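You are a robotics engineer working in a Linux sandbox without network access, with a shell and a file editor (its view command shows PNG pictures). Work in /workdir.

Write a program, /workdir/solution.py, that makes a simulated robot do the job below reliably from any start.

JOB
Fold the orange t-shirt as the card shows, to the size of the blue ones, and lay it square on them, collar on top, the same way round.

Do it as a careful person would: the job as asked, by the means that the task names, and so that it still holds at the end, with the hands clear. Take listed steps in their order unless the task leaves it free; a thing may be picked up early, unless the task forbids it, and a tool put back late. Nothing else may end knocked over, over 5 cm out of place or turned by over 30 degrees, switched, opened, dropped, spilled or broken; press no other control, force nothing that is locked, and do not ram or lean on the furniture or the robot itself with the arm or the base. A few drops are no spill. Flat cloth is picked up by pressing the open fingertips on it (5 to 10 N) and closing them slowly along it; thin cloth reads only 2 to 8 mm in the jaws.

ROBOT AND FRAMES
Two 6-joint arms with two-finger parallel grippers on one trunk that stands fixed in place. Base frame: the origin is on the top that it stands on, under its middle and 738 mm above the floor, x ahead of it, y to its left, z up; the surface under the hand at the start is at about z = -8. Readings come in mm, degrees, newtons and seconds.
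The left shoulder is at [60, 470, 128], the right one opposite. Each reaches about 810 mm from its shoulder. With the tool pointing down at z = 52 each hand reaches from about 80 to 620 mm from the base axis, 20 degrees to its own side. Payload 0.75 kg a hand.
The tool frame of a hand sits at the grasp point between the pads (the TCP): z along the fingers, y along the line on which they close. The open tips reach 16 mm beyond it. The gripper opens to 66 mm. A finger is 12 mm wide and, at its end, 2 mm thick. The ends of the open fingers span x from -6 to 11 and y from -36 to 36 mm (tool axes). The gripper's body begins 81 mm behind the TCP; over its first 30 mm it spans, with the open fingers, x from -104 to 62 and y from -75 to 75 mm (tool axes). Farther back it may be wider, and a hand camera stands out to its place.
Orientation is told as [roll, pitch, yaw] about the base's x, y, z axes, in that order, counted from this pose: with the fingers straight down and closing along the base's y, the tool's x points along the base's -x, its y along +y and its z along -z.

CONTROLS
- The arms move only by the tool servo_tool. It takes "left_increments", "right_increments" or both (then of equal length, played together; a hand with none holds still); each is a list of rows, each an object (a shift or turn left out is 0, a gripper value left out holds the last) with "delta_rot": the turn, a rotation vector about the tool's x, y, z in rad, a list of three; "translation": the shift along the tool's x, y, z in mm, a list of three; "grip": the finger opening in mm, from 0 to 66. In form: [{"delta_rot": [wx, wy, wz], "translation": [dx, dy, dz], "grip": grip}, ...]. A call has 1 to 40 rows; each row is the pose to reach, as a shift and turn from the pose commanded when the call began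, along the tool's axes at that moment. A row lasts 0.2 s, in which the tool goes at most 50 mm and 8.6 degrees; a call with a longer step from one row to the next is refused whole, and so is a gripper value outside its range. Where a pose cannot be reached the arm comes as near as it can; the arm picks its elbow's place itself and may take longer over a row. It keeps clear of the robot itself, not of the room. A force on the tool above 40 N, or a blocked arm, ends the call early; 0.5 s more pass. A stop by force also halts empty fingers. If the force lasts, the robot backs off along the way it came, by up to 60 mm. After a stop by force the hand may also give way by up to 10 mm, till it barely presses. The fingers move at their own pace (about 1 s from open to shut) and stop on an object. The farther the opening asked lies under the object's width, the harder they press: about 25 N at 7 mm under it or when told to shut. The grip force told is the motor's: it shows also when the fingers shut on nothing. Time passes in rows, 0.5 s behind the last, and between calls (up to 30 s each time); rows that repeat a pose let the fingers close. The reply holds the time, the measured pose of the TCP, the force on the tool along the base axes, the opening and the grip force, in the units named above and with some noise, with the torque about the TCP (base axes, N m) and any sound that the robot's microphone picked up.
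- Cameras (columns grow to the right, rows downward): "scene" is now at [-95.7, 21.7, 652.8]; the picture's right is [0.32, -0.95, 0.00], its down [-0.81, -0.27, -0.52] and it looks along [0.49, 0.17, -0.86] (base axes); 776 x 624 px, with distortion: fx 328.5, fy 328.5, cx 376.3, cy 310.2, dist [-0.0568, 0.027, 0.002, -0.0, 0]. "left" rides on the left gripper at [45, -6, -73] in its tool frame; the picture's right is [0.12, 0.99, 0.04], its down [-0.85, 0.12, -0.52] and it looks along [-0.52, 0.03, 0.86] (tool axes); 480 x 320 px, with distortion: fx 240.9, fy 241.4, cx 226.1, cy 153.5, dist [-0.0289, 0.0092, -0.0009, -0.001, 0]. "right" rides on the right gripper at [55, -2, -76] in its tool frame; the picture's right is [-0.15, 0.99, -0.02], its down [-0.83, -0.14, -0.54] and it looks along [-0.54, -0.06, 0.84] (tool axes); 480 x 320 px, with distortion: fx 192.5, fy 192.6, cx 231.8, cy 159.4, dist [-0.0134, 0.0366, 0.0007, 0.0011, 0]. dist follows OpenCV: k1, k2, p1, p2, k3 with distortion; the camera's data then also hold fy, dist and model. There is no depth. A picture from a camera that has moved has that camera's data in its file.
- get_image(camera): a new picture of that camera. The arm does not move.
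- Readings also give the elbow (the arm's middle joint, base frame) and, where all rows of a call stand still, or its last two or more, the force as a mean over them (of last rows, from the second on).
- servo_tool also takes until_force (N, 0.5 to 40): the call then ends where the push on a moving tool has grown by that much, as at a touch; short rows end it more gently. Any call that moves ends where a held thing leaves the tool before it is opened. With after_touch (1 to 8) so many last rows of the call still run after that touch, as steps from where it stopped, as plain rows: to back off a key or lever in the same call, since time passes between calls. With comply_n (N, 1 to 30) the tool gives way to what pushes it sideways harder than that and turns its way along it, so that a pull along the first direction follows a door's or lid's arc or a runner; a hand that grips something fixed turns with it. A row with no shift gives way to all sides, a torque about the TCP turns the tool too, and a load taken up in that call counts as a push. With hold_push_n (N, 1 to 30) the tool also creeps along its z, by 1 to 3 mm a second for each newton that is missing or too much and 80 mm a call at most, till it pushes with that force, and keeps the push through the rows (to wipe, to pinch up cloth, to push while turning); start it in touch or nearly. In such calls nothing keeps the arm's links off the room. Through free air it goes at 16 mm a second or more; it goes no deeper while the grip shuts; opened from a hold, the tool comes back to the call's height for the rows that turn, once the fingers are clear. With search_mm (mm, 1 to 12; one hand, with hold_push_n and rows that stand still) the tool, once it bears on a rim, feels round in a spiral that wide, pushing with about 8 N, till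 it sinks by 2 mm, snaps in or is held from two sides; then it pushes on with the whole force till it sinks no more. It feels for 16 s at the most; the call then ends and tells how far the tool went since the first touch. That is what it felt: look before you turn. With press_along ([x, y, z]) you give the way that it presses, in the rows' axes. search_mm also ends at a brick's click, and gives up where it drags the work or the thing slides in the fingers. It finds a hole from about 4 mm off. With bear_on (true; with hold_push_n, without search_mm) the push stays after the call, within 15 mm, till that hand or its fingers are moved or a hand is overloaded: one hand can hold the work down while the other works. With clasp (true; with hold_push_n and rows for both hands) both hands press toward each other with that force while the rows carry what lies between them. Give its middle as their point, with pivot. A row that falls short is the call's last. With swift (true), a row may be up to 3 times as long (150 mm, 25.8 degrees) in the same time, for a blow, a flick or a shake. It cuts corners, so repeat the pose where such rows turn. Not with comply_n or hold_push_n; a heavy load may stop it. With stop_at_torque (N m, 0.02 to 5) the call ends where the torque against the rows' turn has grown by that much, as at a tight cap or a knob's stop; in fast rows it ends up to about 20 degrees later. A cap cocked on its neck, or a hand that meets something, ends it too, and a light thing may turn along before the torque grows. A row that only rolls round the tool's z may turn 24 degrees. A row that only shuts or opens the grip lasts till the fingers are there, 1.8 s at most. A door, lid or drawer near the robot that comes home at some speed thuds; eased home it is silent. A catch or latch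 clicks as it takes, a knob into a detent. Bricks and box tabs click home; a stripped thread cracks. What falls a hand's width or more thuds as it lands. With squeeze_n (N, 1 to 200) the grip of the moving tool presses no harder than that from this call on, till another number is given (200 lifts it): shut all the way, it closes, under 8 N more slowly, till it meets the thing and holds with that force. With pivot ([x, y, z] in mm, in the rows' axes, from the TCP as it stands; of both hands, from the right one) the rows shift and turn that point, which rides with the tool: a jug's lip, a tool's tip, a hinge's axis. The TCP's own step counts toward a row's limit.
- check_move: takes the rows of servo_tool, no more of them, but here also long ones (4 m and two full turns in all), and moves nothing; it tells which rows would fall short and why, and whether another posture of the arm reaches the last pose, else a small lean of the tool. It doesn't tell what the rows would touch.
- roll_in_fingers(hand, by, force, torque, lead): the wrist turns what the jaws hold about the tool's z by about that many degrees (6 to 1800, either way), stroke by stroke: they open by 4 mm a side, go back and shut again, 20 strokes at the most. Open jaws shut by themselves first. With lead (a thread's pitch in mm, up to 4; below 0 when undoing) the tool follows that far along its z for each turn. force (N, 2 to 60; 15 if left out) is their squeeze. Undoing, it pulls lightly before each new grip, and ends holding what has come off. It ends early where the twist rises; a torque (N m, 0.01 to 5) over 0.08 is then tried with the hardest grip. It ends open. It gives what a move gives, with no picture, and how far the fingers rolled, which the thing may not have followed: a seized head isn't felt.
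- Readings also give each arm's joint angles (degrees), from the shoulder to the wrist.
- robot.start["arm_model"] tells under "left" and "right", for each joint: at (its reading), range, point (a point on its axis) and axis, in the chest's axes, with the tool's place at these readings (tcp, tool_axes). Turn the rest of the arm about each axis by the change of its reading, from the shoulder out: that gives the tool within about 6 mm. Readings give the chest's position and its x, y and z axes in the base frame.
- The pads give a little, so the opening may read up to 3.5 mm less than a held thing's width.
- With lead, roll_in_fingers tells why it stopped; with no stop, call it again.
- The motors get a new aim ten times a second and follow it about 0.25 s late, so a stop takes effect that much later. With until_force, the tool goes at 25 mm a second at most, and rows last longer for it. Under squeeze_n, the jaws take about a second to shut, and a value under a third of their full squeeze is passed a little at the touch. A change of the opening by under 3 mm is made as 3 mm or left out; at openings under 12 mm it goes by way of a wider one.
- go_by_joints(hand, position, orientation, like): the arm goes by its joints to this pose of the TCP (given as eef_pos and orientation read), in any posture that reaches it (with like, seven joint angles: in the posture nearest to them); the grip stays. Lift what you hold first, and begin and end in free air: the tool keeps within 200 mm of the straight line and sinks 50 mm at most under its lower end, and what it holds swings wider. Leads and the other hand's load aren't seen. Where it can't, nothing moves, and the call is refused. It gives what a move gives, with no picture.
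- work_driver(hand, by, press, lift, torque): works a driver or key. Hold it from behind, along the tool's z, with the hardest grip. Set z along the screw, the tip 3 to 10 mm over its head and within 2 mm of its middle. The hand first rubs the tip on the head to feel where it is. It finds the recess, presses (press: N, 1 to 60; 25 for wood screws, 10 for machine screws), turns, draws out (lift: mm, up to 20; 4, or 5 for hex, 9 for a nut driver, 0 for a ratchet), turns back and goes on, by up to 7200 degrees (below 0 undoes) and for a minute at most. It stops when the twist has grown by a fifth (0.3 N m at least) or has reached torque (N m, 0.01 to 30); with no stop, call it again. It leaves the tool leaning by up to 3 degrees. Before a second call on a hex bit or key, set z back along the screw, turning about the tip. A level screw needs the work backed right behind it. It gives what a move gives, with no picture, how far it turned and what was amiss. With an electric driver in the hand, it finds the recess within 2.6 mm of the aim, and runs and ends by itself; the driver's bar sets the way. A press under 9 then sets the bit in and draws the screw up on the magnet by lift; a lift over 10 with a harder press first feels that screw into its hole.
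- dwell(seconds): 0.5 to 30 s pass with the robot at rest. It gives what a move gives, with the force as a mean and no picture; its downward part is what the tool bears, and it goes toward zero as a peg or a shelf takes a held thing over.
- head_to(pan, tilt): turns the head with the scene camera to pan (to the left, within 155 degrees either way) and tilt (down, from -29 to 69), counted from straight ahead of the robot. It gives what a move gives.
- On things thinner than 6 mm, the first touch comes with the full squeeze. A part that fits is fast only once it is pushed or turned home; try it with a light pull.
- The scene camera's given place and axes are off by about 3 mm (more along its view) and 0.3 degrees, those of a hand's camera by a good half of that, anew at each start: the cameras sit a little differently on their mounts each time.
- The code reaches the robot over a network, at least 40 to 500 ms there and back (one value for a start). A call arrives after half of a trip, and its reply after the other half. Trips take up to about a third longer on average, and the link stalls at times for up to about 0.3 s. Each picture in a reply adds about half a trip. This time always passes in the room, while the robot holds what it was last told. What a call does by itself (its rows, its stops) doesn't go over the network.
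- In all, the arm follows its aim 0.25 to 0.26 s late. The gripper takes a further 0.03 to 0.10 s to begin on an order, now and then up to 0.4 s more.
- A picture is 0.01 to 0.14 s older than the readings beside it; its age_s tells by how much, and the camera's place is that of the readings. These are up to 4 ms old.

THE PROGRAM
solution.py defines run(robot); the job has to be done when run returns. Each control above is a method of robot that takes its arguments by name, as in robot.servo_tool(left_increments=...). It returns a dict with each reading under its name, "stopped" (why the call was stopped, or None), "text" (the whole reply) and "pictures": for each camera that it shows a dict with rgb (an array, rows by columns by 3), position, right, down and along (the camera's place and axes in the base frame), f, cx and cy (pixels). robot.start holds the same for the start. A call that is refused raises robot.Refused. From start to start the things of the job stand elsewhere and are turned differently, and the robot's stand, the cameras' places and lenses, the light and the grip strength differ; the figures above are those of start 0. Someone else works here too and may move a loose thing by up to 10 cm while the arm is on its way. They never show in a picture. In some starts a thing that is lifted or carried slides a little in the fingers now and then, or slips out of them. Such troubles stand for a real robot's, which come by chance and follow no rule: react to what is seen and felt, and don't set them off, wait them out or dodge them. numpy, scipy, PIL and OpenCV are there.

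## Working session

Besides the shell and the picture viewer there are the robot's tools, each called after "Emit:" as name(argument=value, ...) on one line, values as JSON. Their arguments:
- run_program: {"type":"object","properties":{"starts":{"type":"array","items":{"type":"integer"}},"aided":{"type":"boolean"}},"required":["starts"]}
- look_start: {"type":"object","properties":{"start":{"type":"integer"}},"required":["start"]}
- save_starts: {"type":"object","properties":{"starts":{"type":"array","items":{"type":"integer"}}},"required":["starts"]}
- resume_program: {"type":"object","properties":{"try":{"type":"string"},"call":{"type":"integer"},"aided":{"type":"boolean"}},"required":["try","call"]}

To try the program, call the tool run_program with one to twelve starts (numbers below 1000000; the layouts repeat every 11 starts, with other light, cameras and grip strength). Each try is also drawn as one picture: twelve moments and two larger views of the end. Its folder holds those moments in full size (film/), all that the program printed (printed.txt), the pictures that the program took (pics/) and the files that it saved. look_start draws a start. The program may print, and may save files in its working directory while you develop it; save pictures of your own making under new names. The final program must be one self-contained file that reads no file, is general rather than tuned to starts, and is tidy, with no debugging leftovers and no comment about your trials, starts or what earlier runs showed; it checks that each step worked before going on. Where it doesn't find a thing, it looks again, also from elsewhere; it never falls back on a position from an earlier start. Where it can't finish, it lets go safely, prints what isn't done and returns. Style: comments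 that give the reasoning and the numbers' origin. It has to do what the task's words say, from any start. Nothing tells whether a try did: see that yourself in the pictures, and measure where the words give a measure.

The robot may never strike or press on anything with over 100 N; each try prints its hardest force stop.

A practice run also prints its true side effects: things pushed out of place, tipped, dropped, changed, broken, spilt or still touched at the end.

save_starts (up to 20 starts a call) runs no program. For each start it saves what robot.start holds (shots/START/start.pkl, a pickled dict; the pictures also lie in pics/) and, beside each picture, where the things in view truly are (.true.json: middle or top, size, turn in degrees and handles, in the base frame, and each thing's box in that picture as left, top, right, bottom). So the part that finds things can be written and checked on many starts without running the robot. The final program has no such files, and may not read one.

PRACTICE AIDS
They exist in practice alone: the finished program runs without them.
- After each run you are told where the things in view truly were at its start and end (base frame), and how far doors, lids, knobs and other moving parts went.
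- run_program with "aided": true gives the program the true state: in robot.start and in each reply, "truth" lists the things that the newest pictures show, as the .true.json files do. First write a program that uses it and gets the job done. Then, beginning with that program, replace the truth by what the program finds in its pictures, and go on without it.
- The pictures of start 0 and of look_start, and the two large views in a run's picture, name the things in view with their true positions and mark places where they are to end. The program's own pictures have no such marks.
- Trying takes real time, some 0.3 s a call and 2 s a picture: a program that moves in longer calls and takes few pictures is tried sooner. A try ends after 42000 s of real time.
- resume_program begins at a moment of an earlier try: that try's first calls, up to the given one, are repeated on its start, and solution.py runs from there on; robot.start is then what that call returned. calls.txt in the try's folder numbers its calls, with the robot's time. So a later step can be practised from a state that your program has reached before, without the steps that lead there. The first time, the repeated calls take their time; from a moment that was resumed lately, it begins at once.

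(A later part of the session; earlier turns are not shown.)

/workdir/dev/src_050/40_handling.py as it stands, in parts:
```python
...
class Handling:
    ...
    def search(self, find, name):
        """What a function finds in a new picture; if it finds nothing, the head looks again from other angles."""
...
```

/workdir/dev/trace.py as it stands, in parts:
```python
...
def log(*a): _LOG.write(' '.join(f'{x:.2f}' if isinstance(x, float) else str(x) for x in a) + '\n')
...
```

```bash
cd /workdir && cat src/30_vision.py; cat dev/exp6.py dev/build.sh dev/tm.py; cat dev/trace.py
```

```text
# ---------------------------------------------------------------------------
# Seeing.  Pictures are redrawn as maps of a level plane, 1 mm a pixel, with x
# upward and y to the left.
# ---------------------------------------------------------------------------

MAP_X, MAP_Y = 660, 620        # the far and the left border of a map
MAP_SHAPE = (720, 1240)
PILE_HEIGHT = 40.0             # two folded shirts
# Half the outline of the open shirt as the scene camera shows it, as (u, v) from the middle of the hem:
# corner of the hem, armpit, the sleeve's two corners, shoulder, point and middle of the collar.
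HALF_PATTERN = np.array([(0, 153), (250, 150), (247, 192), (335, 235), (392, 135), (428, 51), (419, 0)], float)


def project(picture, points):
    """The pixels at which a camera sees points of the base frame."""
    rays = np.asarray(points, float) - picture["position"]
    depth = np.maximum(rays @ picture["along"], 1.0)
    x, y = rays @ picture["right"] / depth, rays @ picture["down"] / depth
    k1, k2, p1, p2, k3 = picture["dist"]
    r2 = x * x + y * y
    radial = 1 + r2 * (k1 + r2 * (k2 + r2 * k3))
    return np.stack([picture["cx"] + picture["f"] * (x * radial + 2 * p1 * x * y + p2 * (r2 + 2 * x * x)),
                     picture["cy"] + picture["fy"] * (y * radial + 2 * p2 * x * y + p1 * (r2 + 2 * y * y))], -1)


def plane_view(picture, corner, shape, z):
    """What a picture shows of the plane at height z, from its far left corner on; black outside the picture."""
    rows, columns = np.indices(shape)
    pixels = project(picture, np.stack([corner[0] - rows, corner[1] - columns, np.full(shape, z)], -1))
    pixels = pixels.astype(np.float32)
    rgb = cv2.remap(picture["rgb"].astype(np.float32), pixels[..., 0], pixels[..., 1], cv2.INTER_LINEAR)
    return cv2.GaussianBlur(rgb, (0, 0), 1)


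def table_colour(rgb, share):
    """The colour of the brightest share of a view: the white table's, in this camera and light."""
    sample = rgb[::5, ::5].reshape(-1, 3).astype(np.float32)
    light = sample.sum(1)
    return np.maximum(np.median(sample[light >= np.quantile(light, 1 - share)], 0), 1)


def level_map(picture, z):
    """The scene camera's map of the plane at height z, with the colours scaled so that the table is (1, 1, 1)."""
    rgb = plane_view(picture, (MAP_X, MAP_Y), MAP_SHAPE, z)
    return rgb / table_colour(rgb[MAP_X - 520:MAP_X - 60, MAP_Y - 360:MAP_Y + 360], 0.4)


def places(mask):
    """Base-frame x and y of a mask's pixels."""
    return np.column_stack([MAP_X - rows, MAP_Y - columns]).astype(float)


def value_at(image, points):
    points = np.asarray(points, float)
    rows = np.clip(np.round(MAP_X - points[..., 0]).astype(int), 0, MAP_SHAPE[0] - 1)
    columns = np.clip(np.round(MAP_Y - points[..., 1]).astype(int), 0, MAP_SHAPE[1] - 1)
    return image[rows, columns]


def disc(radius):
    return cv2.getStructuringElement(cv2.MORPH_ELLIPSE, (2 * radius + 1, 2 * radius + 1))


def largest(mask):
    """The largest patch of a mask, with its holes filled."""
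    mask = cv2.morphologyEx(mask.astype(np.uint8), cv2.MORPH_OPEN, disc(2))
    count, labels, stats, _ = cv2.connectedComponentsWithStats(mask)
    if count < 2:
        return np.zeros(mask.shape, bool)
    return ndimage.binary_fill_holes(labels == 1 + stats[1:, cv2.CC_STAT_AREA].argmax())


def outline(mask):
    """Points 10 mm apart round a patch, and the heading of the outward normal at each."""
    contour = max(cv2.findContours(mask.astype(np.uint8), cv2.RETR_EXTERNAL, cv2.CHAIN_APPROX_NONE)[0], key=len)
    points = ndimage.gaussian_filter1d([MAP_X, MAP_Y] - contour[:, 0, ::-1].astype(float), 4, axis=0, mode="wrap")
    steps = np.roll(points, -1, 0) - points
    run = np.cumsum(np.linalg.norm(steps, axis=1))
    picks = np.searchsorted(run, np.arange(0, run[-1], 10))
    return points[picks], heading(steps[picks].T) - 90


def is_orange(colours):
    # The cloth's blue is about a quarter of its red; the table's, also in the cloth's warm shadow, over 3/4.
    red, green, blue = np.moveaxis(colours, -1, 0)
    return (blue < 0.58 * red) & (green < 0.84 * red) & (red > 0.13)


def is_blue(colours):
    red, green, blue = np.moveaxis(colours, -1, 0)
    return (red < 0.75 * blue) & (green < 0.92 * blue) & (blue > 0.24)


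class Shirt:
    """What one picture shows of the orange shirt, taken to lie at height z."""

    def __init__(self, picture, z):
        self.picture, self.z = picture, z
        self.colours = level_map(picture, z)
        self.orange = is_orange(self.colours)
        self.mask = largest(self.orange)
        self.points = places(self.mask)
        self.area = len(self.points)
        self.distance = cv2.distanceTransform((~self.mask).astype(np.uint8), cv2.DIST_L2, 5)

    def pointing(self, tip):
        """The direction in which the cloth ends at this point of its border."""
        return unit(tip - self.points[dist(self.points, tip) < 45].mean(0))

    def farthest(self, direction, near=None, radius=50):
        """The cloth's outermost point in a direction, if wanted among those that are near a place."""
        away = np.zeros(self.area) if near is None else dist(self.points, near)
        points = self.points[away < away.min() + radius]
        reach = points @ unit(direction)
        return points[reach > reach.max() - 2].mean(0)

    def white_print(self):
        """The points of the white print on the front, about 5000 mm2 in all, that are in view.
        It is measured against the cloth round it, since both may hang in the shade."""
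        red, green, blue = np.moveaxis(self.colours, -1, 0)
        cloth = np.median(self.colours[self.mask][::7], 0)
        return places(largest(self.mask & (blue > 2.2 * cloth[2]) & (green > 1.1 * cloth[1]) & (blue > 0.5 * red)))


def hand_camera_shift(picture, shirt, point, z):
    """By how much a hand's own camera sees the cloth round a point shifted against the scene camera's map;
    None if the two disagree.  The hand's camera shares the errors of its arm's readings, so they drop out."""
    half, search = 45, 24
    view = plane_view(picture, point + half, (2 * half + 1,) * 2, z) / table_colour(picture["rgb"], 0.1)
    cloth = is_orange(view)
    table = ~cloth & (view.mean(2) > 0.4)    # the black fingers count as neither
    weights = (cloth.astype(np.float32) - table) * np.exp(-((np.indices(cloth.shape) - half) ** 2).sum(0) / 1200)
    steps = np.moveaxis(half + search - np.indices((2 * (half + search) + 1,) * 2), 0, -1)
    mapped = 2 * value_at(shirt.orange, point + steps).astype(np.float32) - 1
    agreement = cv2.matchTemplate(mapped, weights.astype(np.float32), cv2.TM_CCORR) / max(abs(weights).sum(), 1)
    shifts = np.moveaxis(np.indices(agreement.shape) - search, 0, -1)
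    # Along a straight edge all shifts fit alike; the smallest is taken.
    best = np.unravel_index(np.argmax(agreement - (shifts**2).sum(2) / 6000), agreement.shape)
    return shifts[best].astype(float) if agreement[best] > 0.7 else None


def border(stations, values, low, high):
    """The greatest value in each 4 mm wide strip of stations between low and high."""
    count = max(1, int((high - low) // 4))
    inside = (stations >= low) & (stations < low + 4 * count - 1e-6)
    tops = np.full(count, values.min())
    np.maximum.at(tops, ((stations[inside] - low) // 4).astype(int), values[inside])
    return tops


class Oblong(Frame):
    """The rectangle that a folded shirt's edges follow; the origin is the middle of the edge opposite the collar."""

    def __init__(self, points, along, by_sides=True):
        super().__init__(points.mean(0), along)
        for _ in range(3):
            u, v = self.local(points)
            left, right = (border(u, side * v, 0.65 * u.min(), 0.65 * u.max()) for side in (1, -1))
            bottom, top = (np.median(border(v, side * u, 0.7 * v.min(), 0.7 * v.max())) for side in (-1, 1))
            slope = np.polyfit(4 * np.arange(len(left)), (left - right) / 2, 1)[0] if by_sides else 0
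            super().__init__(self.place((top - bottom) / 2, np.median(left - right) / 2),
                             self.along + slope * self.across)
        self.points, self.middle = points, self.origin
        self.resize(top + bottom, np.median(left + right))

    def resize(self, length, width):
        self.length, self.width = length, width
        self.origin = self.middle - length / 2 * self.along


def squared(mask, angle):
    """The oblong of a nearly square patch, turned as all four of its edges are, within 45 degrees of an angle."""
    mean = np.angle(np.exp(4j * np.radians(outline(mask)[1] - angle)).sum(), deg=True) / 4
    return Oblong(places(mask), toward(angle + mean), by_sides=False)


def pile_patch(picture, table, stacked):
    """What the pile covers of the map, bare or with the orange shirt on it.  The rounded edges of the top blue
    shirt are widest about 26 mm above the table; under the orange one, mostly the lower blue one shows."""
    if not stacked:
        return largest(is_blue(level_map(picture, table + 26)))
    both = is_blue(level_map(picture, table + 20)) | is_orange(level_map(picture, table + PILE_HEIGHT + 14))
    return largest(cv2.morphologyEx(both.astype(np.uint8), cv2.MORPH_CLOSE, disc(12)))


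def find_pile(picture, table):
    """The top blue shirt, or None."""
    mask = pile_patch(picture, table, False)
    points = places(mask)
    if len(points) < 25000:    # it covers about 37000 mm2
        return None
    box = cv2.boxPoints(cv2.minAreaRect(points.astype(np.float32)))
    along = unit(max(box[1] - box[0], box[2] - box[1], key=np.linalg.norm))
    # The collar is the only narrow dark band on it.
    light = cv2.GaussianBlur(level_map(picture, table + 26).sum(2), (0, 0), 2)
    shade = cv2.morphologyEx(light, cv2.MORPH_BLACKHAT, disc(14))
    shade[ndimage.distance_transform_edt(mask) < 14] = 0
    collar = places(shade >= np.sort(shade[mask])[-1000]).mean(0)
    return Oblong(points, along * np.sign((collar - points.mean(0)) @ along))


def find_stack(picture, table, angle):
    """The pile with the orange shirt on it, whose heading is about angle, or None."""
    mask = pile_patch(picture, table, True)
    return squared(mask, angle) if mask.sum() > 25000 else None


class Spread(Frame):
    """The shirt lying open, hem toward the robot; the origin is the middle of the hem."""

    def __init__(self, shirt):
        body = Oblong(shirt.points[shirt.points[:, 0] < shirt.points[:, 0].min() + 240], [1, 0])
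        u, v = body.local(shirt.points)
        # The collar's two points stand out from the line of the shoulders.  So may a pleat, hence the pull to the middle.
        top = np.maximum(border(v, u, -120, 120), 0.7 * u.max())
        peaks = np.minimum(np.subtract(*(ndimage.gaussian_filter1d(top, blur, mode="nearest") for blur in (1, 4))), 2.5)
        offsets = np.arange(-34, 35, 4)
        neck = offsets[np.argmax(peaks[8:26] + peaks[34:52] - (offsets / 14) ** 2)]
        self.width, self.length = body.width, np.median(top[22:38])
        super().__init__(body.origin, body.place(self.length, neck) - body.origin)
        v = self.local(shirt.points)[1]
        self.sleeve = min(v.max(), -v.min())    # how far the shorter sleeve reaches from the middle
        marks = [(8, 0), (8, 75), (10, 143), (80, 150), (160, 150), (240, 150), (320, 150), (380, 135), (405, 85)]
        self.missing = value_at(shirt.distance, [self.place(u, side * v) for u, v in marks for side in (1, -1)]).max()


def pattern_scores():
    """How well an outline point with its normal speaks for a pose of the pattern, over a 4 mm, 5 degree grid.
    Cloth that lies folded or rumpled may fall short of the pattern, but it cannot reach beyond it."""
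    inside = np.zeros((260, 260), np.uint8)
    corners = np.vstack([HALF_PATTERN, HALF_PATTERN[-2::-1] * [1, -1]]) - [216, 0]
    cv2.fillPoly(inside, [np.round(corners[:, ::-1] / 4 + 130).astype(np.int32)], 1)
    beyond = 4 * (ndimage.distance_transform_edt(1 - inside) - np.maximum(ndimage.distance_transform_edt(inside) - 1, 0))
    normals = heading(np.gradient(ndimage.gaussian_filter(beyond, 1.5)))
    aligned = np.exp(-(wrap(normals[..., None] - 5 * np.arange(72)) / 22) ** 2)
    near = np.exp(-(beyond / np.where(beyond < 0, 16, 9)) ** 2)
    penalty = np.clip((beyond - 6) / 12, 0, 4)
    penalty[138:176, 64:197] *= 0.2    # the sleeves may lie drawn out further
    return (near[..., None] * aligned - penalty[..., None]).astype(np.float32)


# Two corners of the cloth, the left one first as seen from outside their edge, and how far they miss the pattern's.
Corners = namedtuple("Corners", "left right miss")


class Pattern(Frame):
    """The pose of the open shirt's outline that best fits the cloth, also where a part of it is folded over."""
    scores = pattern_scores()

    def __init__(self, shirt):
        (points, normals), middle = outline(shirt.mask), shirt.points.mean(0)
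        shifts = np.array(list(itertools.product(range(-24, 25, 2), repeat=2)))
        fits = []
        for angle in range(0, 360, 5):
            cells = np.round(np.column_stack(Frame(middle, toward(angle)).local(points)) / 4).astype(int)
            cells = np.clip(cells + 130 + shifts[:, None], 0, 259)
            sums = self.scores[cells[..., 0], cells[..., 1], np.round((normals - angle) / 5).astype(int) % 72].sum(1)
            fits.append((sums.max(), angle, shifts[sums.argmax()]))
        self.score, angle, shift = max(fits)
        super().__init__(Frame(middle, toward(angle)).place(*(-4 * shift - [216, 0])), toward(angle))
        self.hem = self.corners(shirt, HALF_PATTERN[0], (-1, 1), 40)
        self.shoulders = self.corners(shirt, HALF_PATTERN[4], (1, 0.45), 18)
        white = shirt.white_print()    # it shows elsewhere than on the chest where a flap of a face-down shirt is turned up
        self.face_up = len(white) > 300 and dist(white.mean(0), self.place(270, 0)) < 70

    def corners(self, shirt, point, out, radius):
        """The cloth's outermost points near a point of the pattern and near its mirror image."""
        aims = {side: self.place(point[0], side * point[1]) for side in (-out[0], out[0])}
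        found = [shirt.farthest(out[0] * self.along + side * out[1] * self.across, aim, radius) for side, aim in aims.items()]
        return Corners(*found, value_at(shirt.distance, list(aims.values())).max())


def run(robot):
    robot = Spy(robot); job = robot.job = Job(robot); job.cap = 230; mock_hooks(job, robot)
    try: job.work()
    except Trouble as e: log('GAVE UP', e)
    except SystemExit: log('CAP')
#!/bin/sh
cd /workdir && cat src/*.py dev/trace.py dev/ids.py $1 > solution.py
# truth measures of the orange shirt in the top blue shirt's frame (u from its spine corners)
import numpy as np
def tm(T,B):
    c=np.array(B['corners'])[:,:2]; n=np.array(T['neck'][:2]); o=np.argsort(-np.linalg.norm(c-n,axis=1))
    s=c[o[:2]].mean(0); a=c[o[2:]].mean(0)-s; a/=np.linalg.norm(a); R=np.array([a,[-a[1],a[0]]])
    f=lambda P:[tuple(int(round(x)) for x in R@(np.array(p[:2])-s)) for p in P]
    return f"B{sorted(f(B['corners']))} O{sorted(f(T['corners']))} neck{f([T['neck']])[0]} hem{f(T['own_corners'][:2])} sl{f(T['own_corners'][2:])} top{T['top_z']-B['centre'][2]:.0f}".replace(', ',',')


# ===== development tracing (not part of the final program) =====
import pickle as _pickle, time as _time, sys as _sys
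np.set_printoptions(precision=1, suppress=True, linewidth=220)
_LOG = open('log.txt', 'w', buffering=1)
def log(*a): _LOG.write(' '.join(f'{x:.2f}' if isinstance(x, float) else str(x) for x in a) + '\n')
class Spy:
    def __init__(s, robot):
        s.r = robot; s.start = robot.start; s.Refused = robot.Refused; s.n = 0; s.t0 = _time.time(); s.T = None; s.B = s.Bs = None; s.shots = []; s.job = None; s.marks = []; s.see(robot.start)
    def see(s, o):
        for th in o.get('truth') or []:
            if 'orange' in th['name']: s.T = th
        b = [th for th in o.get('truth') or [] if 'blue' in th['name']]
        if b: s.B = max(b, key=lambda t: t['top_z']); s.Bs = [np.array(t['centre']).astype(int).tolist() for t in b]
    def __getattr__(s, name):
        def call(**kw):
            f = _sys._getframe(1); st = []
            while f and f.f_code.co_name not in ('run', '<module>'):
                if f.f_code.co_name not in ('go', '_play', 'do', 'attempt', 'picture', 'look', 'snap', 'work', '<lambda>', 'spread_step'): st.append(f.f_code.co_name)
                f = f.f_back
            tag = '.'.join(st[:3][::-1])
            try: o = getattr(s.r, name)(**kw)
            except s.Refused as e: log('REFUSED', tag, e); raise
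            s.n += 1; s.see(o)
            line = f"{s.n} t={o.get('time_s')} r={_time.time()-s.t0:.0f} {name[:5]} {tag}"
            for h in HANDS:
                if name != 'check_move' and (h + '_increments' in kw or kw.get('hand') == h):
                    a = Arms.__new__(Arms); a.reply = o
                    line += f" | {h[0]} {a.measured(h)} g{o[h+'_grip_force']:.0f} F{np.round(o[h+'_ft_force']).astype(int)}"
            if name == 'get_image':
                p = o['pictures'][kw['camera']]
                s.shots.append(dict(tag=tag, n=s.n, cam=kw['camera'], pic={k: v for k, v in p.items() if k != 'rgb'}, T=s.T, B=s.B, marks=[],
                                    st={h: v.copy() for h, v in s.job.arms.aim.items()}, z=getattr(s.job, 'table', -5), yc=getattr(s.job, 'lane', 0),
                                    job={k: v for k, v in vars(s.job).items() if isinstance(v, (int, float, str, dict))}))
                s.save()
                if s.T and kw['camera'] == 'scene': line += f" {np.array(s.T['own_corners'] + [s.T['neck']]).astype(int).tolist()} open {s.T['lies_open']} top {s.T['top_z']} B {s.Bs}"
            log(' '.join(line.split()))
            extra = [x for x in o['text'].split('\n') if x and not x.startswith(('time_s', 'left_', 'right_', 'chest', 'head', 'left joints', 'right joints', 'stops so', 'picture'))]
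            if extra and name != 'get_image': log('   TEXT', extra)
            return o
        return call
    def note(s, *a):
        log('   note', *a); s.shots[-1]['note'] = a; s.save()
    def snap(s, *cams):
        for c in cams or ['scene']: s.get_image(camera=c); s.shots[-1]['snap'] = True; s.save()
    def save(s): _pickle.dump(s.shots, open('shots.pkl', 'wb'))
    def mark(s, *pts):
        sc = [x for x in s.shots if x['cam'] == 'scene' and not x.get('snap')]
        if sc: sc[-1]['marks'].append(np.array([np.asarray(p, float)[:2] for p in pts])); s.save()
def mock_hooks(job, robot):
    if type(robot.r).__name__ != 'Mock': return
    plan, see, st = job.sweep, job.see_pile, []
    def plan2(hand, aims, turn):
        plan(hand, aims, turn); a = aims[1 if job.stacked else 0]
        st[:] = [Frame(a[:2], [1, 0]), Frame(aims[-1][:2], toward(turn))]
    def see2():
        if st:
            m = robot.r; mv = lambda p: [*st[1].place(*st[0].local(np.array(p[:2]))), p[2]]
            for t in m.blue: t['corners'] = [mv(c) for c in t['corners']]; t['centre'] = mv(t['centre'])
            m.pilepoly = np.array(m.blue[1]['corners'], np.float32)[:, :2]
            if job.stacked: m.X = np.array([mv(p) for p in m.X])
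            st.clear()
        see()
    slide = job.slide_packet
    def slide2(goal, wanted, angle=0):
        slide(goal, wanted); m = robot.r; A, B = Frame((m.X.min(0) + m.X.max(0))[:2] / 2, toward(angle)), Frame(goal, toward(wanted))
        m.X = np.array([[*B.place(*A.local(p[:2])), p[2]] for p in m.X])
    job.sweep, job.see_pile, job.slide_packet = plan2, see2, slide2
def tm(T,B):
    c=np.array(B['corners'])[:,:2]; n=np.array(T['neck'][:2]); o=np.argsort(-np.linalg.norm(c-n,axis=1))
    s=c[o[:2]].mean(0); a=c[o[2:]].mean(0)-s; a/=np.linalg.norm(a); R=np.array([a,[-a[1],a[0]]])
    f=lambda P:[tuple(int(round(x)) for x in R@(np.array(p[:2])-s)) for p in P]
    return f"B{sorted(f(B['corners']))} O{sorted(f(T['corners']))} neck{f([T['neck']])[0]} hem{f(T['own_corners'][:2])} sl{f(T['own_corners'][2:])} top{T['top_z']-B['centre'][2]:.0f}".replace(', ',',')
```

```bash
cd /workdir && for s in 22 23 24 25 26 27 28 29 30 31 32 33; do echo "== $s"; grep -E "TROUBLE|STEP|GAVE|CAP" runs/050_start$s/log.txt | sed -e 's/TROUBLE //' | cut -c1-90 | tr '\n' ';' ; echo; done; cat dev/ov.sh
```

```text
== 22
STEP heap;STEP diagonal;eased ['right'];STEP sideways;STEP hem;STEP sideways;lay_anew the right hand holds nothing;STEP failed;lay_anew stopped in row 4 (right hand): the held thing left the tool; the commanded pose i;STEP failed;CAP;
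== 23
STEP heap;STEP diagonal;STEP diagonal;STEP shoulders;STEP hem;
== 24
STEP heap;STEP diagonal;STEP sideways;STEP hem;turn_over_onto_pile stopped in row 1 (right hand): the force on the tool passed its limit ;GAVE UP stopped in row 1 (right hand): the force on the tool passed its limit at 45 N (the;
== 25
STEP heap;STEP diagonal;STEP sideways;STEP hem;eased ['right'];STEP hem;eased ['right'];STEP hem;
== 26
STEP heap;STEP diagonal;STEP shoulders;lay_anew the left hand holds nothing;STEP failed;STEP hem;lay_anew stopped in row 3 (right hand): the force on the tool passed its limit at 42 N (th;STEP failed;eased ['right'];STEP hem;fold_right_side the left hand holds nothing;fold_hem_up stopped in row 3 (right hand): the force on the tool passed its limit at 41 N ;fold_hem_up the left hand holds nothing;
== 27
STEP heap;STEP diagonal;STEP sideways;STEP hem;STEP hem;eased ['left'];
== 28
STEP heap;STEP diagonal;STEP sideways;STEP hem;
== 29
STEP heap;STEP diagonal;STEP hem;lay_anew the left hand holds nothing;STEP failed;lay_anew the left hand holds nothing;STEP failed;STEP diagonal;CAP;
== 30
STEP heap;STEP diagonal;STEP shoulders;STEP hem;STEP hem;eased ['right'];STEP hem;eased ['right'];
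== 31
STEP heap;STEP diagonal;STEP sideways;STEP hem;eased ['right'];
== 32
STEP heap;STEP diagonal;STEP diagonal;STEP sideways;STEP hem;eased ['left'];
== 33
STEP heap;STEP diagonal;STEP diagonal;STEP sideways;STEP hem;eased ['right'];fold_hem_up the left hand holds nothing;eased ['right'];fold_hem_up the right hand holds nothing;eased ['right'];
#!/bin/sh
# ov.sh RUN starts... : overview of logs
r=$1; shift
for s in $@; do echo "== $s"; grep -h "^TROUBLE\|^GAP\|^STEP\|^pattern\|^spread\|^fold\|^edge\|^size\|^slide\|^push\|^packet\|^GAVE\|^CAP\|^fit\|^B\[\|^hemup\|^RETRY" /workdir/runs/${r}_start$s/log.txt | sed -E 's/([0-9])\.[0-9]+/\1/g; s/ +/ /g; s/\[ /[/g; s/\. / /g; s/\.\]/]/g' | cut -c1-150 | tr '\n' ';' | sed 's/;pattern/\npat/g; s/;fold/\nfold/; s/;slide/\nslide/; s/ up False//g'; echo; done
```

```bash
cd /workdir && grep -B7 -A1 "holds nothing" runs/050_start22/log.txt | grep -v get_i | cut -c1-260 | head -60
```

```text
   note [ 2. 10.] [133.1 -84.3]
   note [ 1. 12.] [423.8 -82.9]
98 t=211.1 r=2070 servo hang.pinch.press | l [132.3 -76.9 -0.6 -48.7 3.9 0.8 36.4] g0 F[-3 11 15] | r [424.5 -76.5 -7.9 41.4 -4. 3. 38.2] g0 F[-15 -16 15]
press [ 0.9  3.9 -3.4 -0.4] [ 0.8  3.4 -0.1 -3.3]
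99 t=213.8 r=2147 servo lay_by_hem.hang.pinch | l [147.7 -57.6 7.2 -48.5 3.5 5.4 1.9] g24 F[-1 6 -4] | r [410.8 -62.6 -0.1 42.7 -4.6 2. 0. ] g0 F[-3 -4 -5]
TROUBLE lay_anew the right hand holds nothing
100 t=215.7 r=2185 servo spread_out.recover.let_go | l [149.8 -59.7 80.4 -48.3 4.3 -0.2 29.8] g0 F[ 2 -12 -3] | r [412.3 -59.9 72.5 42.5 -3.7 3.1 30. ] g0 F[ 3 2 -6]
```

```bash
cd /workdir && cat > dev/pin.py <<'E'
import re,sys,glob
import numpy as np
run=sys.argv[1]; only=len(sys.argv)>2
def hands(l):
    out={}
    for m in re.finditer(r'\| ([lr]) \[([^\]]*)\] g(\d+) F\[([^\]]*)\]',l):
        out[m[1]]=(np.array(m[2].split(),float),np.array(m[4].split(),float))
    return out
for d in sorted(glob.glob(f'/workdir/runs/{run}_start*')):
    L=open(d+'/log.txt').read().split('\n'); i=0
    floor={}
    for l in L:
        if 'feel_table |' in l: floor={h:v[0][2] for h,v in hands(l).items()}
    while i<len(L):
        if 'pinch.hover' in L[i]:
            tag=L[i].split()[4].split('.')[0]; hov=hands(L[i]); j=i+1; pr=[];res=[];notes=[];pn=[]
            while j<len(L) and ('pinch' in L[j] or L[j].startswith(('press','   ','TROUBLE eased'))) and 'pinch.hover' not in L[j]:
                if 'pinch.press' in L[j]: pr.append(hands(L[j]))
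                elif L[j].startswith('press'): pn.append([np.array(x.split(),float) for x in re.findall(r'\[([^\]]*)\]',L[j])])
                elif 'servo' in L[j]: res.append(hands(L[j]))
                elif 'TEXT' in L[j]:
                    m=re.search(r'row (\d+) \((\w)\w+ hand\): (the force.*? at (\d+)|the held)',L[j])
                    if m: notes.append((m[2],f"row{m[1]}:{m[4] or 'slip'}"+('P' if not res else '')))
                j+=1
            for k,h in enumerate(hov):
                n=[x for a,x in notes if a==h]; op=res[-1][h][0][6] if res else -1
                if only and not n and op>=1: continue
                if not pr: continue
                print(d[-2:],L[i].split()[0],tag[:9],h,pr[-1][h][0][[0,1,3,4,5]].round().astype(int),'Fh',int(hov[h][1][2]),'Fp',[int(p[h][1][2]) for p in pr],'z',round(pr[-1][h][0][2]-floor.get(h,0),1),'pr',pn[-1][k] if pn and len(pn[-1])>k else '', 'op',op,*n)
            i=j
        else: i+=1
E
python3 dev/pin.py 050 | grep -v "pass_on\|lay_diag" | sed -E 's/ +/ /g' | head -150
```

```text
22 53 hang l [ 408 -43 -117 -13 -22] Fh 0 Fp [13] z 11.1 pr [ 1.1 0.9 -6. 5. ] op 2.2
22 53 hang r [ 206 -220 31 -3 4] Fh 4 Fp [35] z 2.2 pr [ 0.2 6.3 -0.6 -5.8] op 1.6 row4:40
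22 69 hang l [158 -48 -48 3 3] Fh 0 Fp [15] z 4.8 pr [ 0.8 2.9 -3.2 0.3] op 1.9
22 69 hang r [447 -61 50 1 9] Fh 4 Fp [18] z 2.8 pr [ 0.9 5.2 0. -5.3] op 2.4
22 82 hang l [535 94 -72 0 -17] Fh 4 Fp [13] z 4.9 pr [ 1. 6.4 -0.9 -5.5] op 1.9
22 82 hang r [ 496 -179 54 -5 2] Fh 3 Fp [17] z 2.4 pr [ 0.8 3.6 -0.8 -2.8] op 2.1
22 95 hang l [132 -77 -49 4 1] Fh 4 Fp [15] z 5.0 pr [ 0.9 3.9 -3.4 -0.4] op 1.9
22 95 hang r [424 -76 41 -4 3] Fh 4 Fp [15] z 1.7 pr [ 0.8 3.4 -0.1 -3.3] op 0.0
22 104 hang l [129 -64 -57 4 3] Fh 1 Fp [18] z 5.3 pr [ 0.8 5.5 -3.7 -1.8] op 2.5
22 104 hang r [428 -67 41 -4 3] Fh 5 Fp [16] z 1.8 pr [ 0.9 5.7 -0.2 -5.5] op 1.6
23 75 hang l [ 442 6 -101 -7 -16] Fh -1 Fp [13] z 5.4 pr [ 1. 1. -1.3 0.3] op 2.1
23 75 hang r [ 300 -175 22 -2 4] Fh 4 Fp [21] z 1.4 pr [ 0.4 3.5 0.2 -3.8] op 2.2
23 89 hang l [499 135 -48 2 -9] Fh 4 Fp [17] z 2.1 pr [ 0.9 4.6 0.7 -5.3] op 2.5
23 89 hang r [ 504 -134 53 0 9] Fh 4 Fp [19] z 3.0 pr [ 0.9 5. -0.2 -4.9] op 2.1
23 104 fold_side l [455 235 -1 0 -5] Fh 4 Fp [16] z 1.3 pr [ 0.6 4.2 0.3 -4.5] op 2.4
23 104 fold_side r [130 143 44 10 12] Fh 4 Fp [7] z 2.0 pr [ 1.1 1.8 2.1 -3.9] op 2.7
23 113 fold_side l [ 122 -135 -47 8 -12] Fh 4 Fp [14] z 4.2 pr [ 0.6 3.7 -0.4 -3.2] op 2.4
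23 113 fold_side r [ 445 -242 -1 0 5] Fh 4 Fp [22] z 2.1 pr [ 1.1 5. -0.2 -4.9] op 2.4
23 123 fold_hem_ l [116 74 -91 5 -24] Fh 4 Fp [18, 23] z 4.7 pr [ 0.5 4.3 -0. -6.5] op 2.4
23 123 fold_hem_ r [119 -52 105 -3 31] Fh 5 Fp [15, 17] z 4.4 pr [ 0.5 6.8 0.2 -10.2] op 2.4
23 153 turn_over l [ 402 207 -108 -13 -23] Fh 5 Fp [16, 14] z 11.8 pr [ 1.1 4.6 0.6 -9.8] op 6.2
23 153 turn_over r [362 84 71 4 26] Fh 5 Fp [8, 10] z 6.7 pr [ 0.5 5.7 -0. -5.7] op 7.1
24 51 hang l [460 -10 -99 -8 -24] Fh 0 Fp [14] z 5.6 pr [ 1.1 1.1 -0.4 -0.7] op 2.2
24 51 hang r [ 309 -250 33 -3 4] Fh 4 Fp [28] z 2.6 pr [ 0.3 4.8 -1. -3.8] op 2.2
24 64 hang l [403 87 -31 -3 -4] Fh 4 Fp [18] z 1.5 pr [ 0.8 5.4 0.1 -5.6] op 2.4
24 64 hang r [115 66 53 4 -3] Fh 1 Fp [13] z 0.0 pr [ 0.8 2.2 1.6 -3.9] op 2.2
24 78 fold_side l [441 227 4 0 -5] Fh 4 Fp [19] z 2.1 pr [ 0.6 5.8 -0.5 -5.4] op 2.0
24 78 fold_side r [143 142 49 13 11] Fh 4 Fp [9] z 0.0 pr [ 1.1 3.4 4. -7.4] op 2.8
24 87 fold_side l [ 130 -157 -41 10 -15] Fh 0 Fp [9] z 5.1 pr [ 0.6 5.1 -1.4 -3.7] op 2.4
24 87 fold_side r [ 462 -218 4 0 5] Fh 4 Fp [18] z 3.0 pr [ 1.1 0.5 -1.1 0.5] op 2.2
24 97 fold_hem_ l [123 54 -84 8 -23] Fh 4 Fp [22] z 6.3 pr [ 0.5 5.3 0.5 -5.8] op 3.2
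24 97 fold_hem_ r [122 -74 97 0 27] Fh 4 Fp [21] z 6.2 pr [ 0.5 4.6 1.7 -6.3] op 3.0
24 126 turn_over l [ 181 -132 -86 7 -26] Fh 4 Fp [9, 2] z 8.3 pr [ 1.1 5.4 3.6 -9. ] op -1
24 126 turn_over r [ 190 -258 96 3 27] Fh 5 Fp [21, 4] z 10.7 pr [ 0.2 4.1 1.6 -5.7] op -1 row1:45P
25 52 hang l [ 446 -11 -105 -5 -19] Fh 6 Fp [12] z 3.9 pr [ 1.1 5.9 0.1 -6. ] op 2.9
25 52 hang r [ 282 -235 26 -2 4] Fh 4 Fp [30] z 2.8 pr [ 0.3 4.3 -1.2 -3.1] op 2.1
25 65 hang l [392 79 -47 -3 -4] Fh 5 Fp [16] z 2.7 pr [ 0.7 6.4 -1.1 -5.4] op 2.3
25 65 hang r [110 36 77 -1 -3] Fh 4 Fp [16] z 0.5 pr [ 0.7 5.8 1.1 -6.9] op 2.3
25 79 hang l [ 132 136 -132 4 -3] Fh 5 Fp [25] z 1.2 pr [ 0.3 5.1 0.4 -5.6] op 3.6
25 79 hang r [ 141 -159 139 3 4] Fh 3 Fp [24] z 1.8 pr [ 0.3 4.4 -0.2 -4.3] op 2.7 row4:46
25 95 hang l [ 121 140 -124 4 -2] Fh 5 Fp [25] z 1.4 pr [ 0.3 4.5 0.2 -4.8] op 4.0
25 95 hang r [ 136 -153 150 2 4] Fh 4 Fp [25] z 1.8 pr [ 0.3 4.8 -0.2 -4.6] op 2.7 row4:50
25 112 fold_side l [369 232 10 1 -5] Fh 4 Fp [21] z 2.1 pr [ 0.4 4.7 -0.5 -4.3] op 2.9
25 112 fold_side r [124 144 55 9 12] Fh 0 Fp [10] z 2.3 pr [ 1.1 1.1 1.7 -2.8] op 3.6
25 121 fold_side l [ 116 -136 -52 7 -10] Fh 5 Fp [12] z 2.7 pr [ 0.8 6.1 -1.1 -5.1] op 2.7
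25 121 fold_side r [ 460 -145 8 -1 5] Fh 4 Fp [20] z 2.7 pr [ 1.1 5.6 1.4 -7. ] op 2.3
25 131 fold_hem_ l [106 57 -79 10 -23] Fh 4 Fp [12, 14] z 4.8 pr [ 0.5 5.5 0.2 -7.4] op 2.9
25 131 fold_hem_ r [102 -69 102 -2 27] Fh 5 Fp [10, 20] z 2.1 pr [ 0.5 4.2 0.6 -9.9] op 3.1
25 161 turn_over l [ 185 -122 -88 6 -26] Fh 5 Fp [8, 13, 13] z 6.3 pr [ 1. 7. -0. -12.6] op 7.1
25 161 turn_over r [ 186 -255 93 4 27] Fh 4 Fp [8, 8, 15] z 7.1 pr [ 0.2 3.4 0.5 -8.2] op 7.6
26 56 hang l [293 229 -22 -2 -4] Fh 4 Fp [23] z 1.0 pr [ 0.3 5. 0.6 -5.7] op 2.2
26 56 hang r [463 15 108 -9 26] Fh 1 Fp [13] z 5.3 pr [ 1.1 2.1 -0.1 -2. ] op 2.3
26 69 hang l [497 97 -67 -2 -9] Fh 1 Fp [9] z 3.4 pr [ 0.9 0.7 -0.6 -0.2] op 0.0
26 69 hang r [ 469 -173 32 -3 4] Fh 4 Fp [21] z 1.7 pr [ 0.7 6.5 -0.1 -6.5] op 2.1
26 78 hang l [469 116 -41 -3 -4] Fh 5 Fp [17] z 1.9 pr [ 0.8 6.5 -0.3 -6.3] op 1.9
26 78 hang r [ 461 -174 31 -3 4] Fh 5 Fp [19] z 1.6 pr [ 0.7 5. 0. -5. ] op 2.3
26 92 hang l [ 98 118 -120 2 -5] Fh 3 Fp [3] z 2.0 pr op -1
26 92 hang r [ 125 -145 136 3 3] Fh 4 Fp [6] z 2.2 pr op -1 row3:42P
26 102 hang l [ 98 121 -120 2 -6] Fh 4 Fp [27] z 2.0 pr [ 0.4 5.5 -0.4 -5.1] op 2.4
26 102 hang r [ 122 -146 136 4 3] Fh 4 Fp [31] z 2.5 pr [ 0.3 4.1 -0.9 -3.2] op 2.5 row4:44
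26 120 fold_side l [448 242 2 0 -5] Fh 4 Fp [20] z 1.2 pr [ 0.6 7.1 0.4 -7.5] op 2.5
26 120 fold_side r [127 153 47 10 15] Fh 4 Fp [14] z 7.7 pr [ 1.1 5.4 -3.6 -1.8] op 1.9
26 129 fold_side l [ 108 -147 -58 4 -14] Fh 4 Fp [12] z 4.7 pr [ 0.6 6.5 0. -6.6] op 0.0
26 129 fold_side r [ 439 -228 2 0 5] Fh 3 Fp [20] z 1.6 pr [ 1.1 5.8 -0.7 -5.1] op 2.4
26 138 fold_side l [ 106 -142 -58 4 -12] Fh 4 Fp [13] z 3.7 pr [ 0.6 6.1 -0.1 -6. ] op 1.8
26 138 fold_side r [ 437 -228 1 0 5] Fh 3 Fp [21] z 1.7 pr [ 1.1 5.3 0.3 -5.6] op 2.6
26 148 fold_hem_ l [108 53 -88 6 -24] Fh 5 Fp [3] z 7.0 pr op -1
26 148 fold_hem_ r [105 -75 109 -5 30] Fh 4 Fp [-1] z 6.8 pr op -1 row3:41P
26 158 fold_hem_ l [106 51 -88 6 -24] Fh 4 Fp [22] z 6.9 pr [ 0.5 5.4 -0.2 -5.3] op 0.0
26 158 fold_hem_ r [106 -67 108 -5 31] Fh 4 Fp [16] z 7.3 pr [ 0.5 7. 0.6 -7.5] op 2.0
26 167 fold_hem_ l [113 59 -89 5 -24] Fh 4 Fp [22] z 7.1 pr [ 0.5 4.9 -0.3 -4.6] op 2.4
26 167 fold_hem_ r [110 -64 107 -4 30] Fh 4 Fp [15] z 7.8 pr [ 0.5 4.8 0.1 -4.9] op 2.5
26 196 turn_over l [382 239 -98 -9 -25] Fh 6 Fp [14] z 10.0 pr [ 1.2 3. 3. -6. ] op 7.3
26 196 turn_over r [364 110 81 -1 26] Fh 3 Fp [8] z 8.9 pr [ 0.4 4.7 1.9 -6.6] op 6.9
27 53 hang l [ 440 8 -103 -2 -13] Fh 2 Fp [12] z 4.0 pr [ 1. 1.2 -1.2 -0. ] op 3.1
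27 53 hang r [ 288 -222 28 -3 4] Fh 5 Fp [21] z 2.4 pr [ 0.3 2.9 -0.8 -2.1] op 1.6
27 66 hang l [389 47 -45 -4 -3] Fh 5 Fp [16] z 2.0 pr [ 0.8 6.8 -0.4 -6.4] op 2.8
27 66 hang r [127 54 49 4 -4] Fh 3 Fp [13] z 0.0 pr [ 0.8 3.3 1.6 -4.9] op 3.4
27 80 hang l [ 97 123 -132 3 -4] Fh 4 Fp [24] z 2.2 pr [ 0.4 3. -0.6 -2.4] op 2.8
27 80 hang r [ 120 -145 145 3 4] Fh 5 Fp [18] z 2.2 pr [ 0.3 5.7 -0.6 -5.2] op 3.5
27 95 fold_side l [461 186 -3 -1 -5] Fh 4 Fp [19] z 1.5 pr [ 0.7 4.1 0.1 -4.2] op 3.5
27 95 fold_side r [134 160 42 12 16] Fh 4 Fp [16] z 6.8 pr [ 1.1 9.2 -2.8 -6.4] op 2.5
27 104 fold_side l [ 118 -149 -50 7 -15] Fh 2 Fp [18] z 7.9 pr [ 0.5 2.6 -0.9 -1.8] op 2.8
27 104 fold_side r [ 390 -233 -5 0 5] Fh 3 Fp [19] z 2.5 pr [ 1.1 6.5 -3.9 -2.6] op 2.0
27 114 fold_hem_ l [109 62 -96 3 -24] Fh 4 Fp [28, 27] z 6.9 pr [ 0.5 4.1 0. -4. ] op 3.4 row5:42
27 114 fold_hem_ r [102 -55 100 -2 27] Fh 4 Fp [20, 25] z 4.7 pr [ 0.5 4.8 -0. -7.9] op 1.9
27 147 turn_over l [ 188 -114 -91 5 -27] Fh 5 Fp [11, 14] z 9.9 pr [ 1. 5.8 0.5 -7.8] op 5.4
27 147 turn_over r [ 186 -242 89 6 26] Fh 5 Fp [8, 12] z 8.7 pr [ 0.2 3.4 1.3 -6.5] op 6.1
28 45 hang l [ 430 18 -108 -4 -11] Fh 1 Fp [10] z 0.6 pr [ 1. 5.5 2.2 -7.7] op 2.9
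28 45 hang r [ 286 -230 31 -3 4] Fh 5 Fp [17] z 1.7 pr [ 0.3 2.6 -0.1 -2.5] op 2.2
28 58 hang l [378 108 -38 -3 -4] Fh 4 Fp [17] z 1.1 pr [ 0.7 6.5 0.5 -7. ] op 2.5
28 58 hang r [90 71 56 0 -3] Fh 0 Fp [12] z 0.3 pr [ 0.8 2. 1.3 -3.3] op 1.8
28 72 fold_side l [435 196 3 0 -5] Fh 5 Fp [17] z 1.8 pr [ 0.6 3.2 -0.2 -3. ] op 2.9
28 72 fold_side r [125 149 48 9 13] Fh 4 Fp [11] z 5.0 pr [ 1.1 3.8 -1. -2.8] op 2.9
28 81 fold_side l [ 128 -159 -57 10 -16] Fh 4 Fp [14] z 3.8 pr [ 0.6 4.4 -0.1 -4.3] op 1.8
28 81 fold_side r [ 453 -209 3 0 5] Fh 4 Fp [17] z 1.7 pr [ 1.1 7.4 0.2 -7.6] op 2.5
28 91 fold_hem_ l [112 41 -88 6 -24] Fh 5 Fp [10, 13] z 3.0 pr [ 0.5 6.5 0.1 -10.3] op 3.2
28 91 fold_hem_ r [124 -80 108 -5 32] Fh 5 Fp [13, 13] z 6.4 pr [ 0.4 2.6 -0. -4.1] op 1.8
28 121 turn_over l [ 194 -116 -91 5 -27] Fh 4 Fp [6, 10, 11] z 3.9 pr [ 1. 5.3 0. -13.3] op 6.1
28 121 turn_over r [ 193 -254 90 5 26] Fh 5 Fp [7, 10, 11] z 7.9 pr [ 0.2 3.1 0.4 -7.1] op 5.0
29 43 hang l [ 166 -221 -57 21 -28] Fh 2 Fp [6] z 1.5 pr [ 1.4 3.2 4.7 -7.9] op 2.1
29 43 hang r [370 -61 83 -5 0] Fh 4 Fp [17] z 1.8 pr [ 0.8 4.1 -0.2 -4. ] op 1.6
29 57 hang l [500 135 -65 -1 -9] Fh 4 Fp [15] z 2.6 pr [ 0.9 4.2 0.2 -4.4] op 0.0
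29 57 hang r [ 505 -150 70 -3 3] Fh 0 Fp [10] z 1.1 pr [ 0.9 2.7 0.5 -3.1] op 1.6
29 66 hang l [505 96 -70 -1 -10] Fh 1 Fp [13] z 2.1 pr [ 1. 0.7 0.8 -1.4] op 0.0
29 66 hang r [ 510 -122 65 -1 9] Fh 3 Fp [13] z 1.6 pr [ 0.9 4.2 1.2 -5.4] op 2.2
30 52 hang l [231 246 -23 -2 -4] Fh 3 Fp [27] z 1.9 pr [ 0.2 4.1 -0.3 -3.8] op 2.0
30 52 hang r [388 30 109 -9 16] Fh 5 Fp [13] z 4.6 pr [ 1. 5.4 -0.5 -4.8] op 2.3
30 65 hang l [506 114 -60 0 -9] Fh 5 Fp [16] z 3.2 pr [ 0.9 5.1 -0.4 -4.8] op 2.0
30 65 hang r [ 475 -177 33 -3 4] Fh 5 Fp [18] z 1.2 pr [ 0.7 6.6 0.4 -7.1] op 2.3
30 78 hang l [ 133 136 -132 4 -4] Fh 4 Fp [20] z 2.0 pr [ 0.3 5.1 -0.4 -4.7] op 2.3
30 78 hang r [ 128 -150 143 3 4] Fh 5 Fp [22] z 2.6 pr [ 0.3 3.9 -1. -3. ] op 2.3
30 91 hang l [ 121 134 -128 4 -3] Fh 4 Fp [22] z 1.2 pr [ 0.3 4.1 0.4 -4.6] op 2.3
30 91 hang r [ 131 -149 146 3 4] Fh 5 Fp [29] z 2.5 pr [ 0.3 5.2 -0.9 -4.4] op 2.3 row4:51
30 108 fold_side l [471 191 3 0 -5] Fh 4 Fp [19] z 2.1 pr [ 0.7 4.1 -0.5 -3.7] op 2.0
30 108 fold_side r [ 98 137 62 2 12] Fh 4 Fp [14] z 6.7 pr [ 1.1 2.9 -2.7 -0.1] op 1.7
30 117 fold_side l [ 110 -150 -57 5 -14] Fh 3 Fp [13] z 3.8 pr [ 0.7 5.6 0.2 -5.8] op 2.3
30 117 fold_side r [ 456 -173 2 -1 5] Fh 5 Fp [19] z 1.4 pr [ 1.1 7.8 0.2 -8. ] op 2.3
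30 127 fold_hem_ l [ 89 56 -83 8 -23] Fh 4 Fp [21] z 5.1 pr [ 0.5 4.7 1.7 -6.4] op 1.7
30 127 fold_hem_ r [102 -67 112 -8 32] Fh 4 Fp [27] z 9.5 pr [ 0.5 5.9 -1.6 -4.3] op 2.0 row3:50
30 159 turn_over l [392 265 -89 -5 -26] Fh 5 Fp [8, 13] z 6.6 pr [ 1.3 2.1 -0.2 -0.2] op 2.9
30 159 turn_over r [386 133 89 -1 33] Fh 1 Fp [10, 10] z 13.7 pr [ 0.4 3.7 1.8 -9. ] op 6.1
31 51 hang l [ 445 -9 -110 -12 -22] Fh 1 Fp [9] z 4.9 pr [ 1.1 0.2 0.3 -0.4] op 2.3
31 51 hang r [ 278 -237 25 -2 4] Fh 6 Fp [28] z 1.5 pr [ 0.3 5.5 0.1 -5.6] op 2.1
31 64 hang l [391 92 -41 -3 -4] Fh 4 Fp [16] z 1.7 pr [ 0.7 4.4 -0.1 -4.3] op 2.8
31 64 hang r [115 58 60 4 -3] Fh 4 Fp [21] z 3.7 pr [ 0.8 6.6 -2.1 -4.5] op 2.3
31 79 fold_side l [383 221 4 1 -5] Fh 4 Fp [16] z 1.7 pr [ 0.5 4.4 -0.1 -4.4] op 3.7
31 79 fold_side r [130 140 50 10 11] Fh 4 Fp [14] z 4.9 pr [ 1.1 7.1 -0.8 -6.3] op 2.3
31 88 fold_side l [ 134 -140 -40 11 -11] Fh 1 Fp [11] z 5.0 pr [ 0.6 5. 0. -5.1] op 3.0
31 88 fold_side r [ 449 -224 5 -1 5] Fh 5 Fp [17] z 1.6 pr [ 1.1 4.4 -1. -3.5] op 2.3
31 98 fold_hem_ l [118 76 -88 6 -24] Fh 5 Fp [12, 27] z 1.7 pr [ 0.5 4.7 0.1 -9.7] op 2.3
31 98 fold_hem_ r [114 -72 108 -5 32] Fh 4 Fp [20, 24] z 8.0 pr [ 0.5 5.6 0.1 -5.5] op 2.1 row5:45
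31 131 turn_over l [ 182 -130 -86 7 -26] Fh 4 Fp [7, 10] z 5.9 pr [ 1.1 5.1 0.7 -11. ] op 6.7
31 131 turn_over r [ 198 -260 95 3 27] Fh 6 Fp [8, 12] z 7.5 pr [ 0.2 3.2 1.3 -7.5] op 6.9
32 75 hang l [416 -17 -86 -4 -16] Fh 4 Fp [15] z 6.1 pr [ 1. 5.3 -2.1 -3.2] op 2.4
32 75 hang r [ 248 -276 35 -3 4] Fh 4 Fp [29] z 1.9 pr [ 0.2 3.6 -0.3 -3.4] op 3.1
32 87 hang l [429 65 -45 -3 -4] Fh 4 Fp [16] z 2.0 pr [ 0.9 5. -0.4 -4.6] op 2.4
32 87 hang r [117 50 52 4 -4] Fh 4 Fp [16] z 1.5 pr [ 0.8 5.6 0.1 -5.7] op 2.4
32 101 fold_side l [480 220 2 0 -5] Fh 5 Fp [16] z 2.4 pr [ 0.7 4.4 -0.8 -3.6] op 1.8
32 101 fold_side r [136 154 46 12 14] Fh 4 Fp [13] z 4.6 pr [ 1.1 6.7 -0.6 -6.1] op 2.4
32 110 fold_side l [ 126 -156 -45 8 -14] Fh 0 Fp [10] z 3.2 pr [ 0.7 6.2 -0.3 -6. ] op 2.4
32 110 fold_side r [ 488 -198 0 0 5] Fh 4 Fp [18] z 1.9 pr [ 1.1 1. 0.9 -1.9] op 2.8
32 120 fold_hem_ l [ 129 69 -108 -5 -32] Fh 4 Fp [26] z 9.3 pr [ 0.5 5. -1.5 -3.5] op 2.4 row5:45
32 120 fold_hem_ r [123 -51 88 6 24] Fh 4 Fp [24] z 6.4 pr [ 0.5 4.6 0.3 -5. ] op 3.1
32 152 turn_over l [ 191 -124 -92 4 -26] Fh 4 Fp [12] z 8.6 pr [ 1.1 5.6 3.3 -8.9] op 5.9
32 152 turn_over r [ 187 -244 89 6 26] Fh 6 Fp [12] z 10.8 pr [ 0.2 3.4 1. -4.5] op 7.0
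33 77 hang l [320 211 -26 -2 -4] Fh 3 Fp [17] z 1.1 pr [ 0.4 4.6 0.5 -5.2] op 2.2
33 77 hang r [469 17 99 -6 26] Fh 0 Fp [8] z 4.6 pr [ 1.2 0.5 0.6 -1.1] op 2.2
33 91 hang l [145 -62 -54 4 3] Fh 0 Fp [16] z 5.6 pr [ 0.8 1.8 -4. 2.2] op 2.4
33 91 hang r [417 -94 43 -4 3] Fh 3 Fp [17] z 1.4 pr [ 0.8 5.5 0.2 -5.8] op 2.4
```

```bash
cd /workdir && cat dev/ld.py; python3 dev/pin.py 050 x | grep "op 0" | sed -E 's/ +/ /g'; python3 dev/pin.py 041 x | grep "op 0" | sed -E 's/ +/ /g'; cat dev/looks.py
```

```text
import sys; sys.path.insert(0,'/workdir/dev')
from sh2 import *
exec(''.join(open(f).read() for f in sorted(glob.glob('/workdir/src/*.py'))))
def log(*a): print(*[round(float(x),1) if isinstance(x,(float,np.floating)) else x for x in a])
22 95 hang r [424 -76 41 -4 3] Fh 4 Fp [15] z 1.7 pr [ 0.8 3.4 -0.1 -3.3] op 0.0
26 69 hang l [497 97 -67 -2 -9] Fh 1 Fp [9] z 3.4 pr [ 0.9 0.7 -0.6 -0.2] op 0.0
26 129 fold_side l [ 108 -147 -58 4 -14] Fh 4 Fp [12] z 4.7 pr [ 0.6 6.5 0. -6.6] op 0.0
26 158 fold_hem_ l [106 51 -88 6 -24] Fh 4 Fp [22] z 6.9 pr [ 0.5 5.4 -0.2 -5.3] op 0.0
29 57 hang l [500 135 -65 -1 -9] Fh 4 Fp [15] z 2.6 pr [ 0.9 4.2 0.2 -4.4] op 0.0
29 66 hang l [505 96 -70 -1 -10] Fh 1 Fp [13] z 2.1 pr [ 1. 0.7 0.8 -1.4] op 0.0
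33 125 fold_hem_ l [120 72 -88 6 -24] Fh 5 Fp [24] z 6.3 pr [ 0.5 5.7 0.5 -6.2] op 0.0
33 137 fold_hem_ r [125 -67 93 4 24] Fh 5 Fp [19] z 4.5 pr [ 0.5 5.5 2.3 -7.8] op 0.5 row6:43
import sys; sys.path.insert(0,'/workdir/dev')
from sh2 import *
# looks.py run starts res ncol : the looks between the spreading steps
run,starts=sys.argv[1:3]; res=float(sys.argv[3]); ncol=int(sys.argv[4]); lo=int(sys.argv[5]) if len(sys.argv)>5 else 2
ims=[]
for d in dirs(run,starts):
    S=shots(d); n=min([s['n'] for s in S if 'fold' in s['tag']]+[9999])
    ims+=[tile(d,{**s,'tag':''},res,(290,290)) for s in S if s['cam']=='scene' and s['tag']=='spread_out.search'][lo:]
grid(ims,ncol)
```

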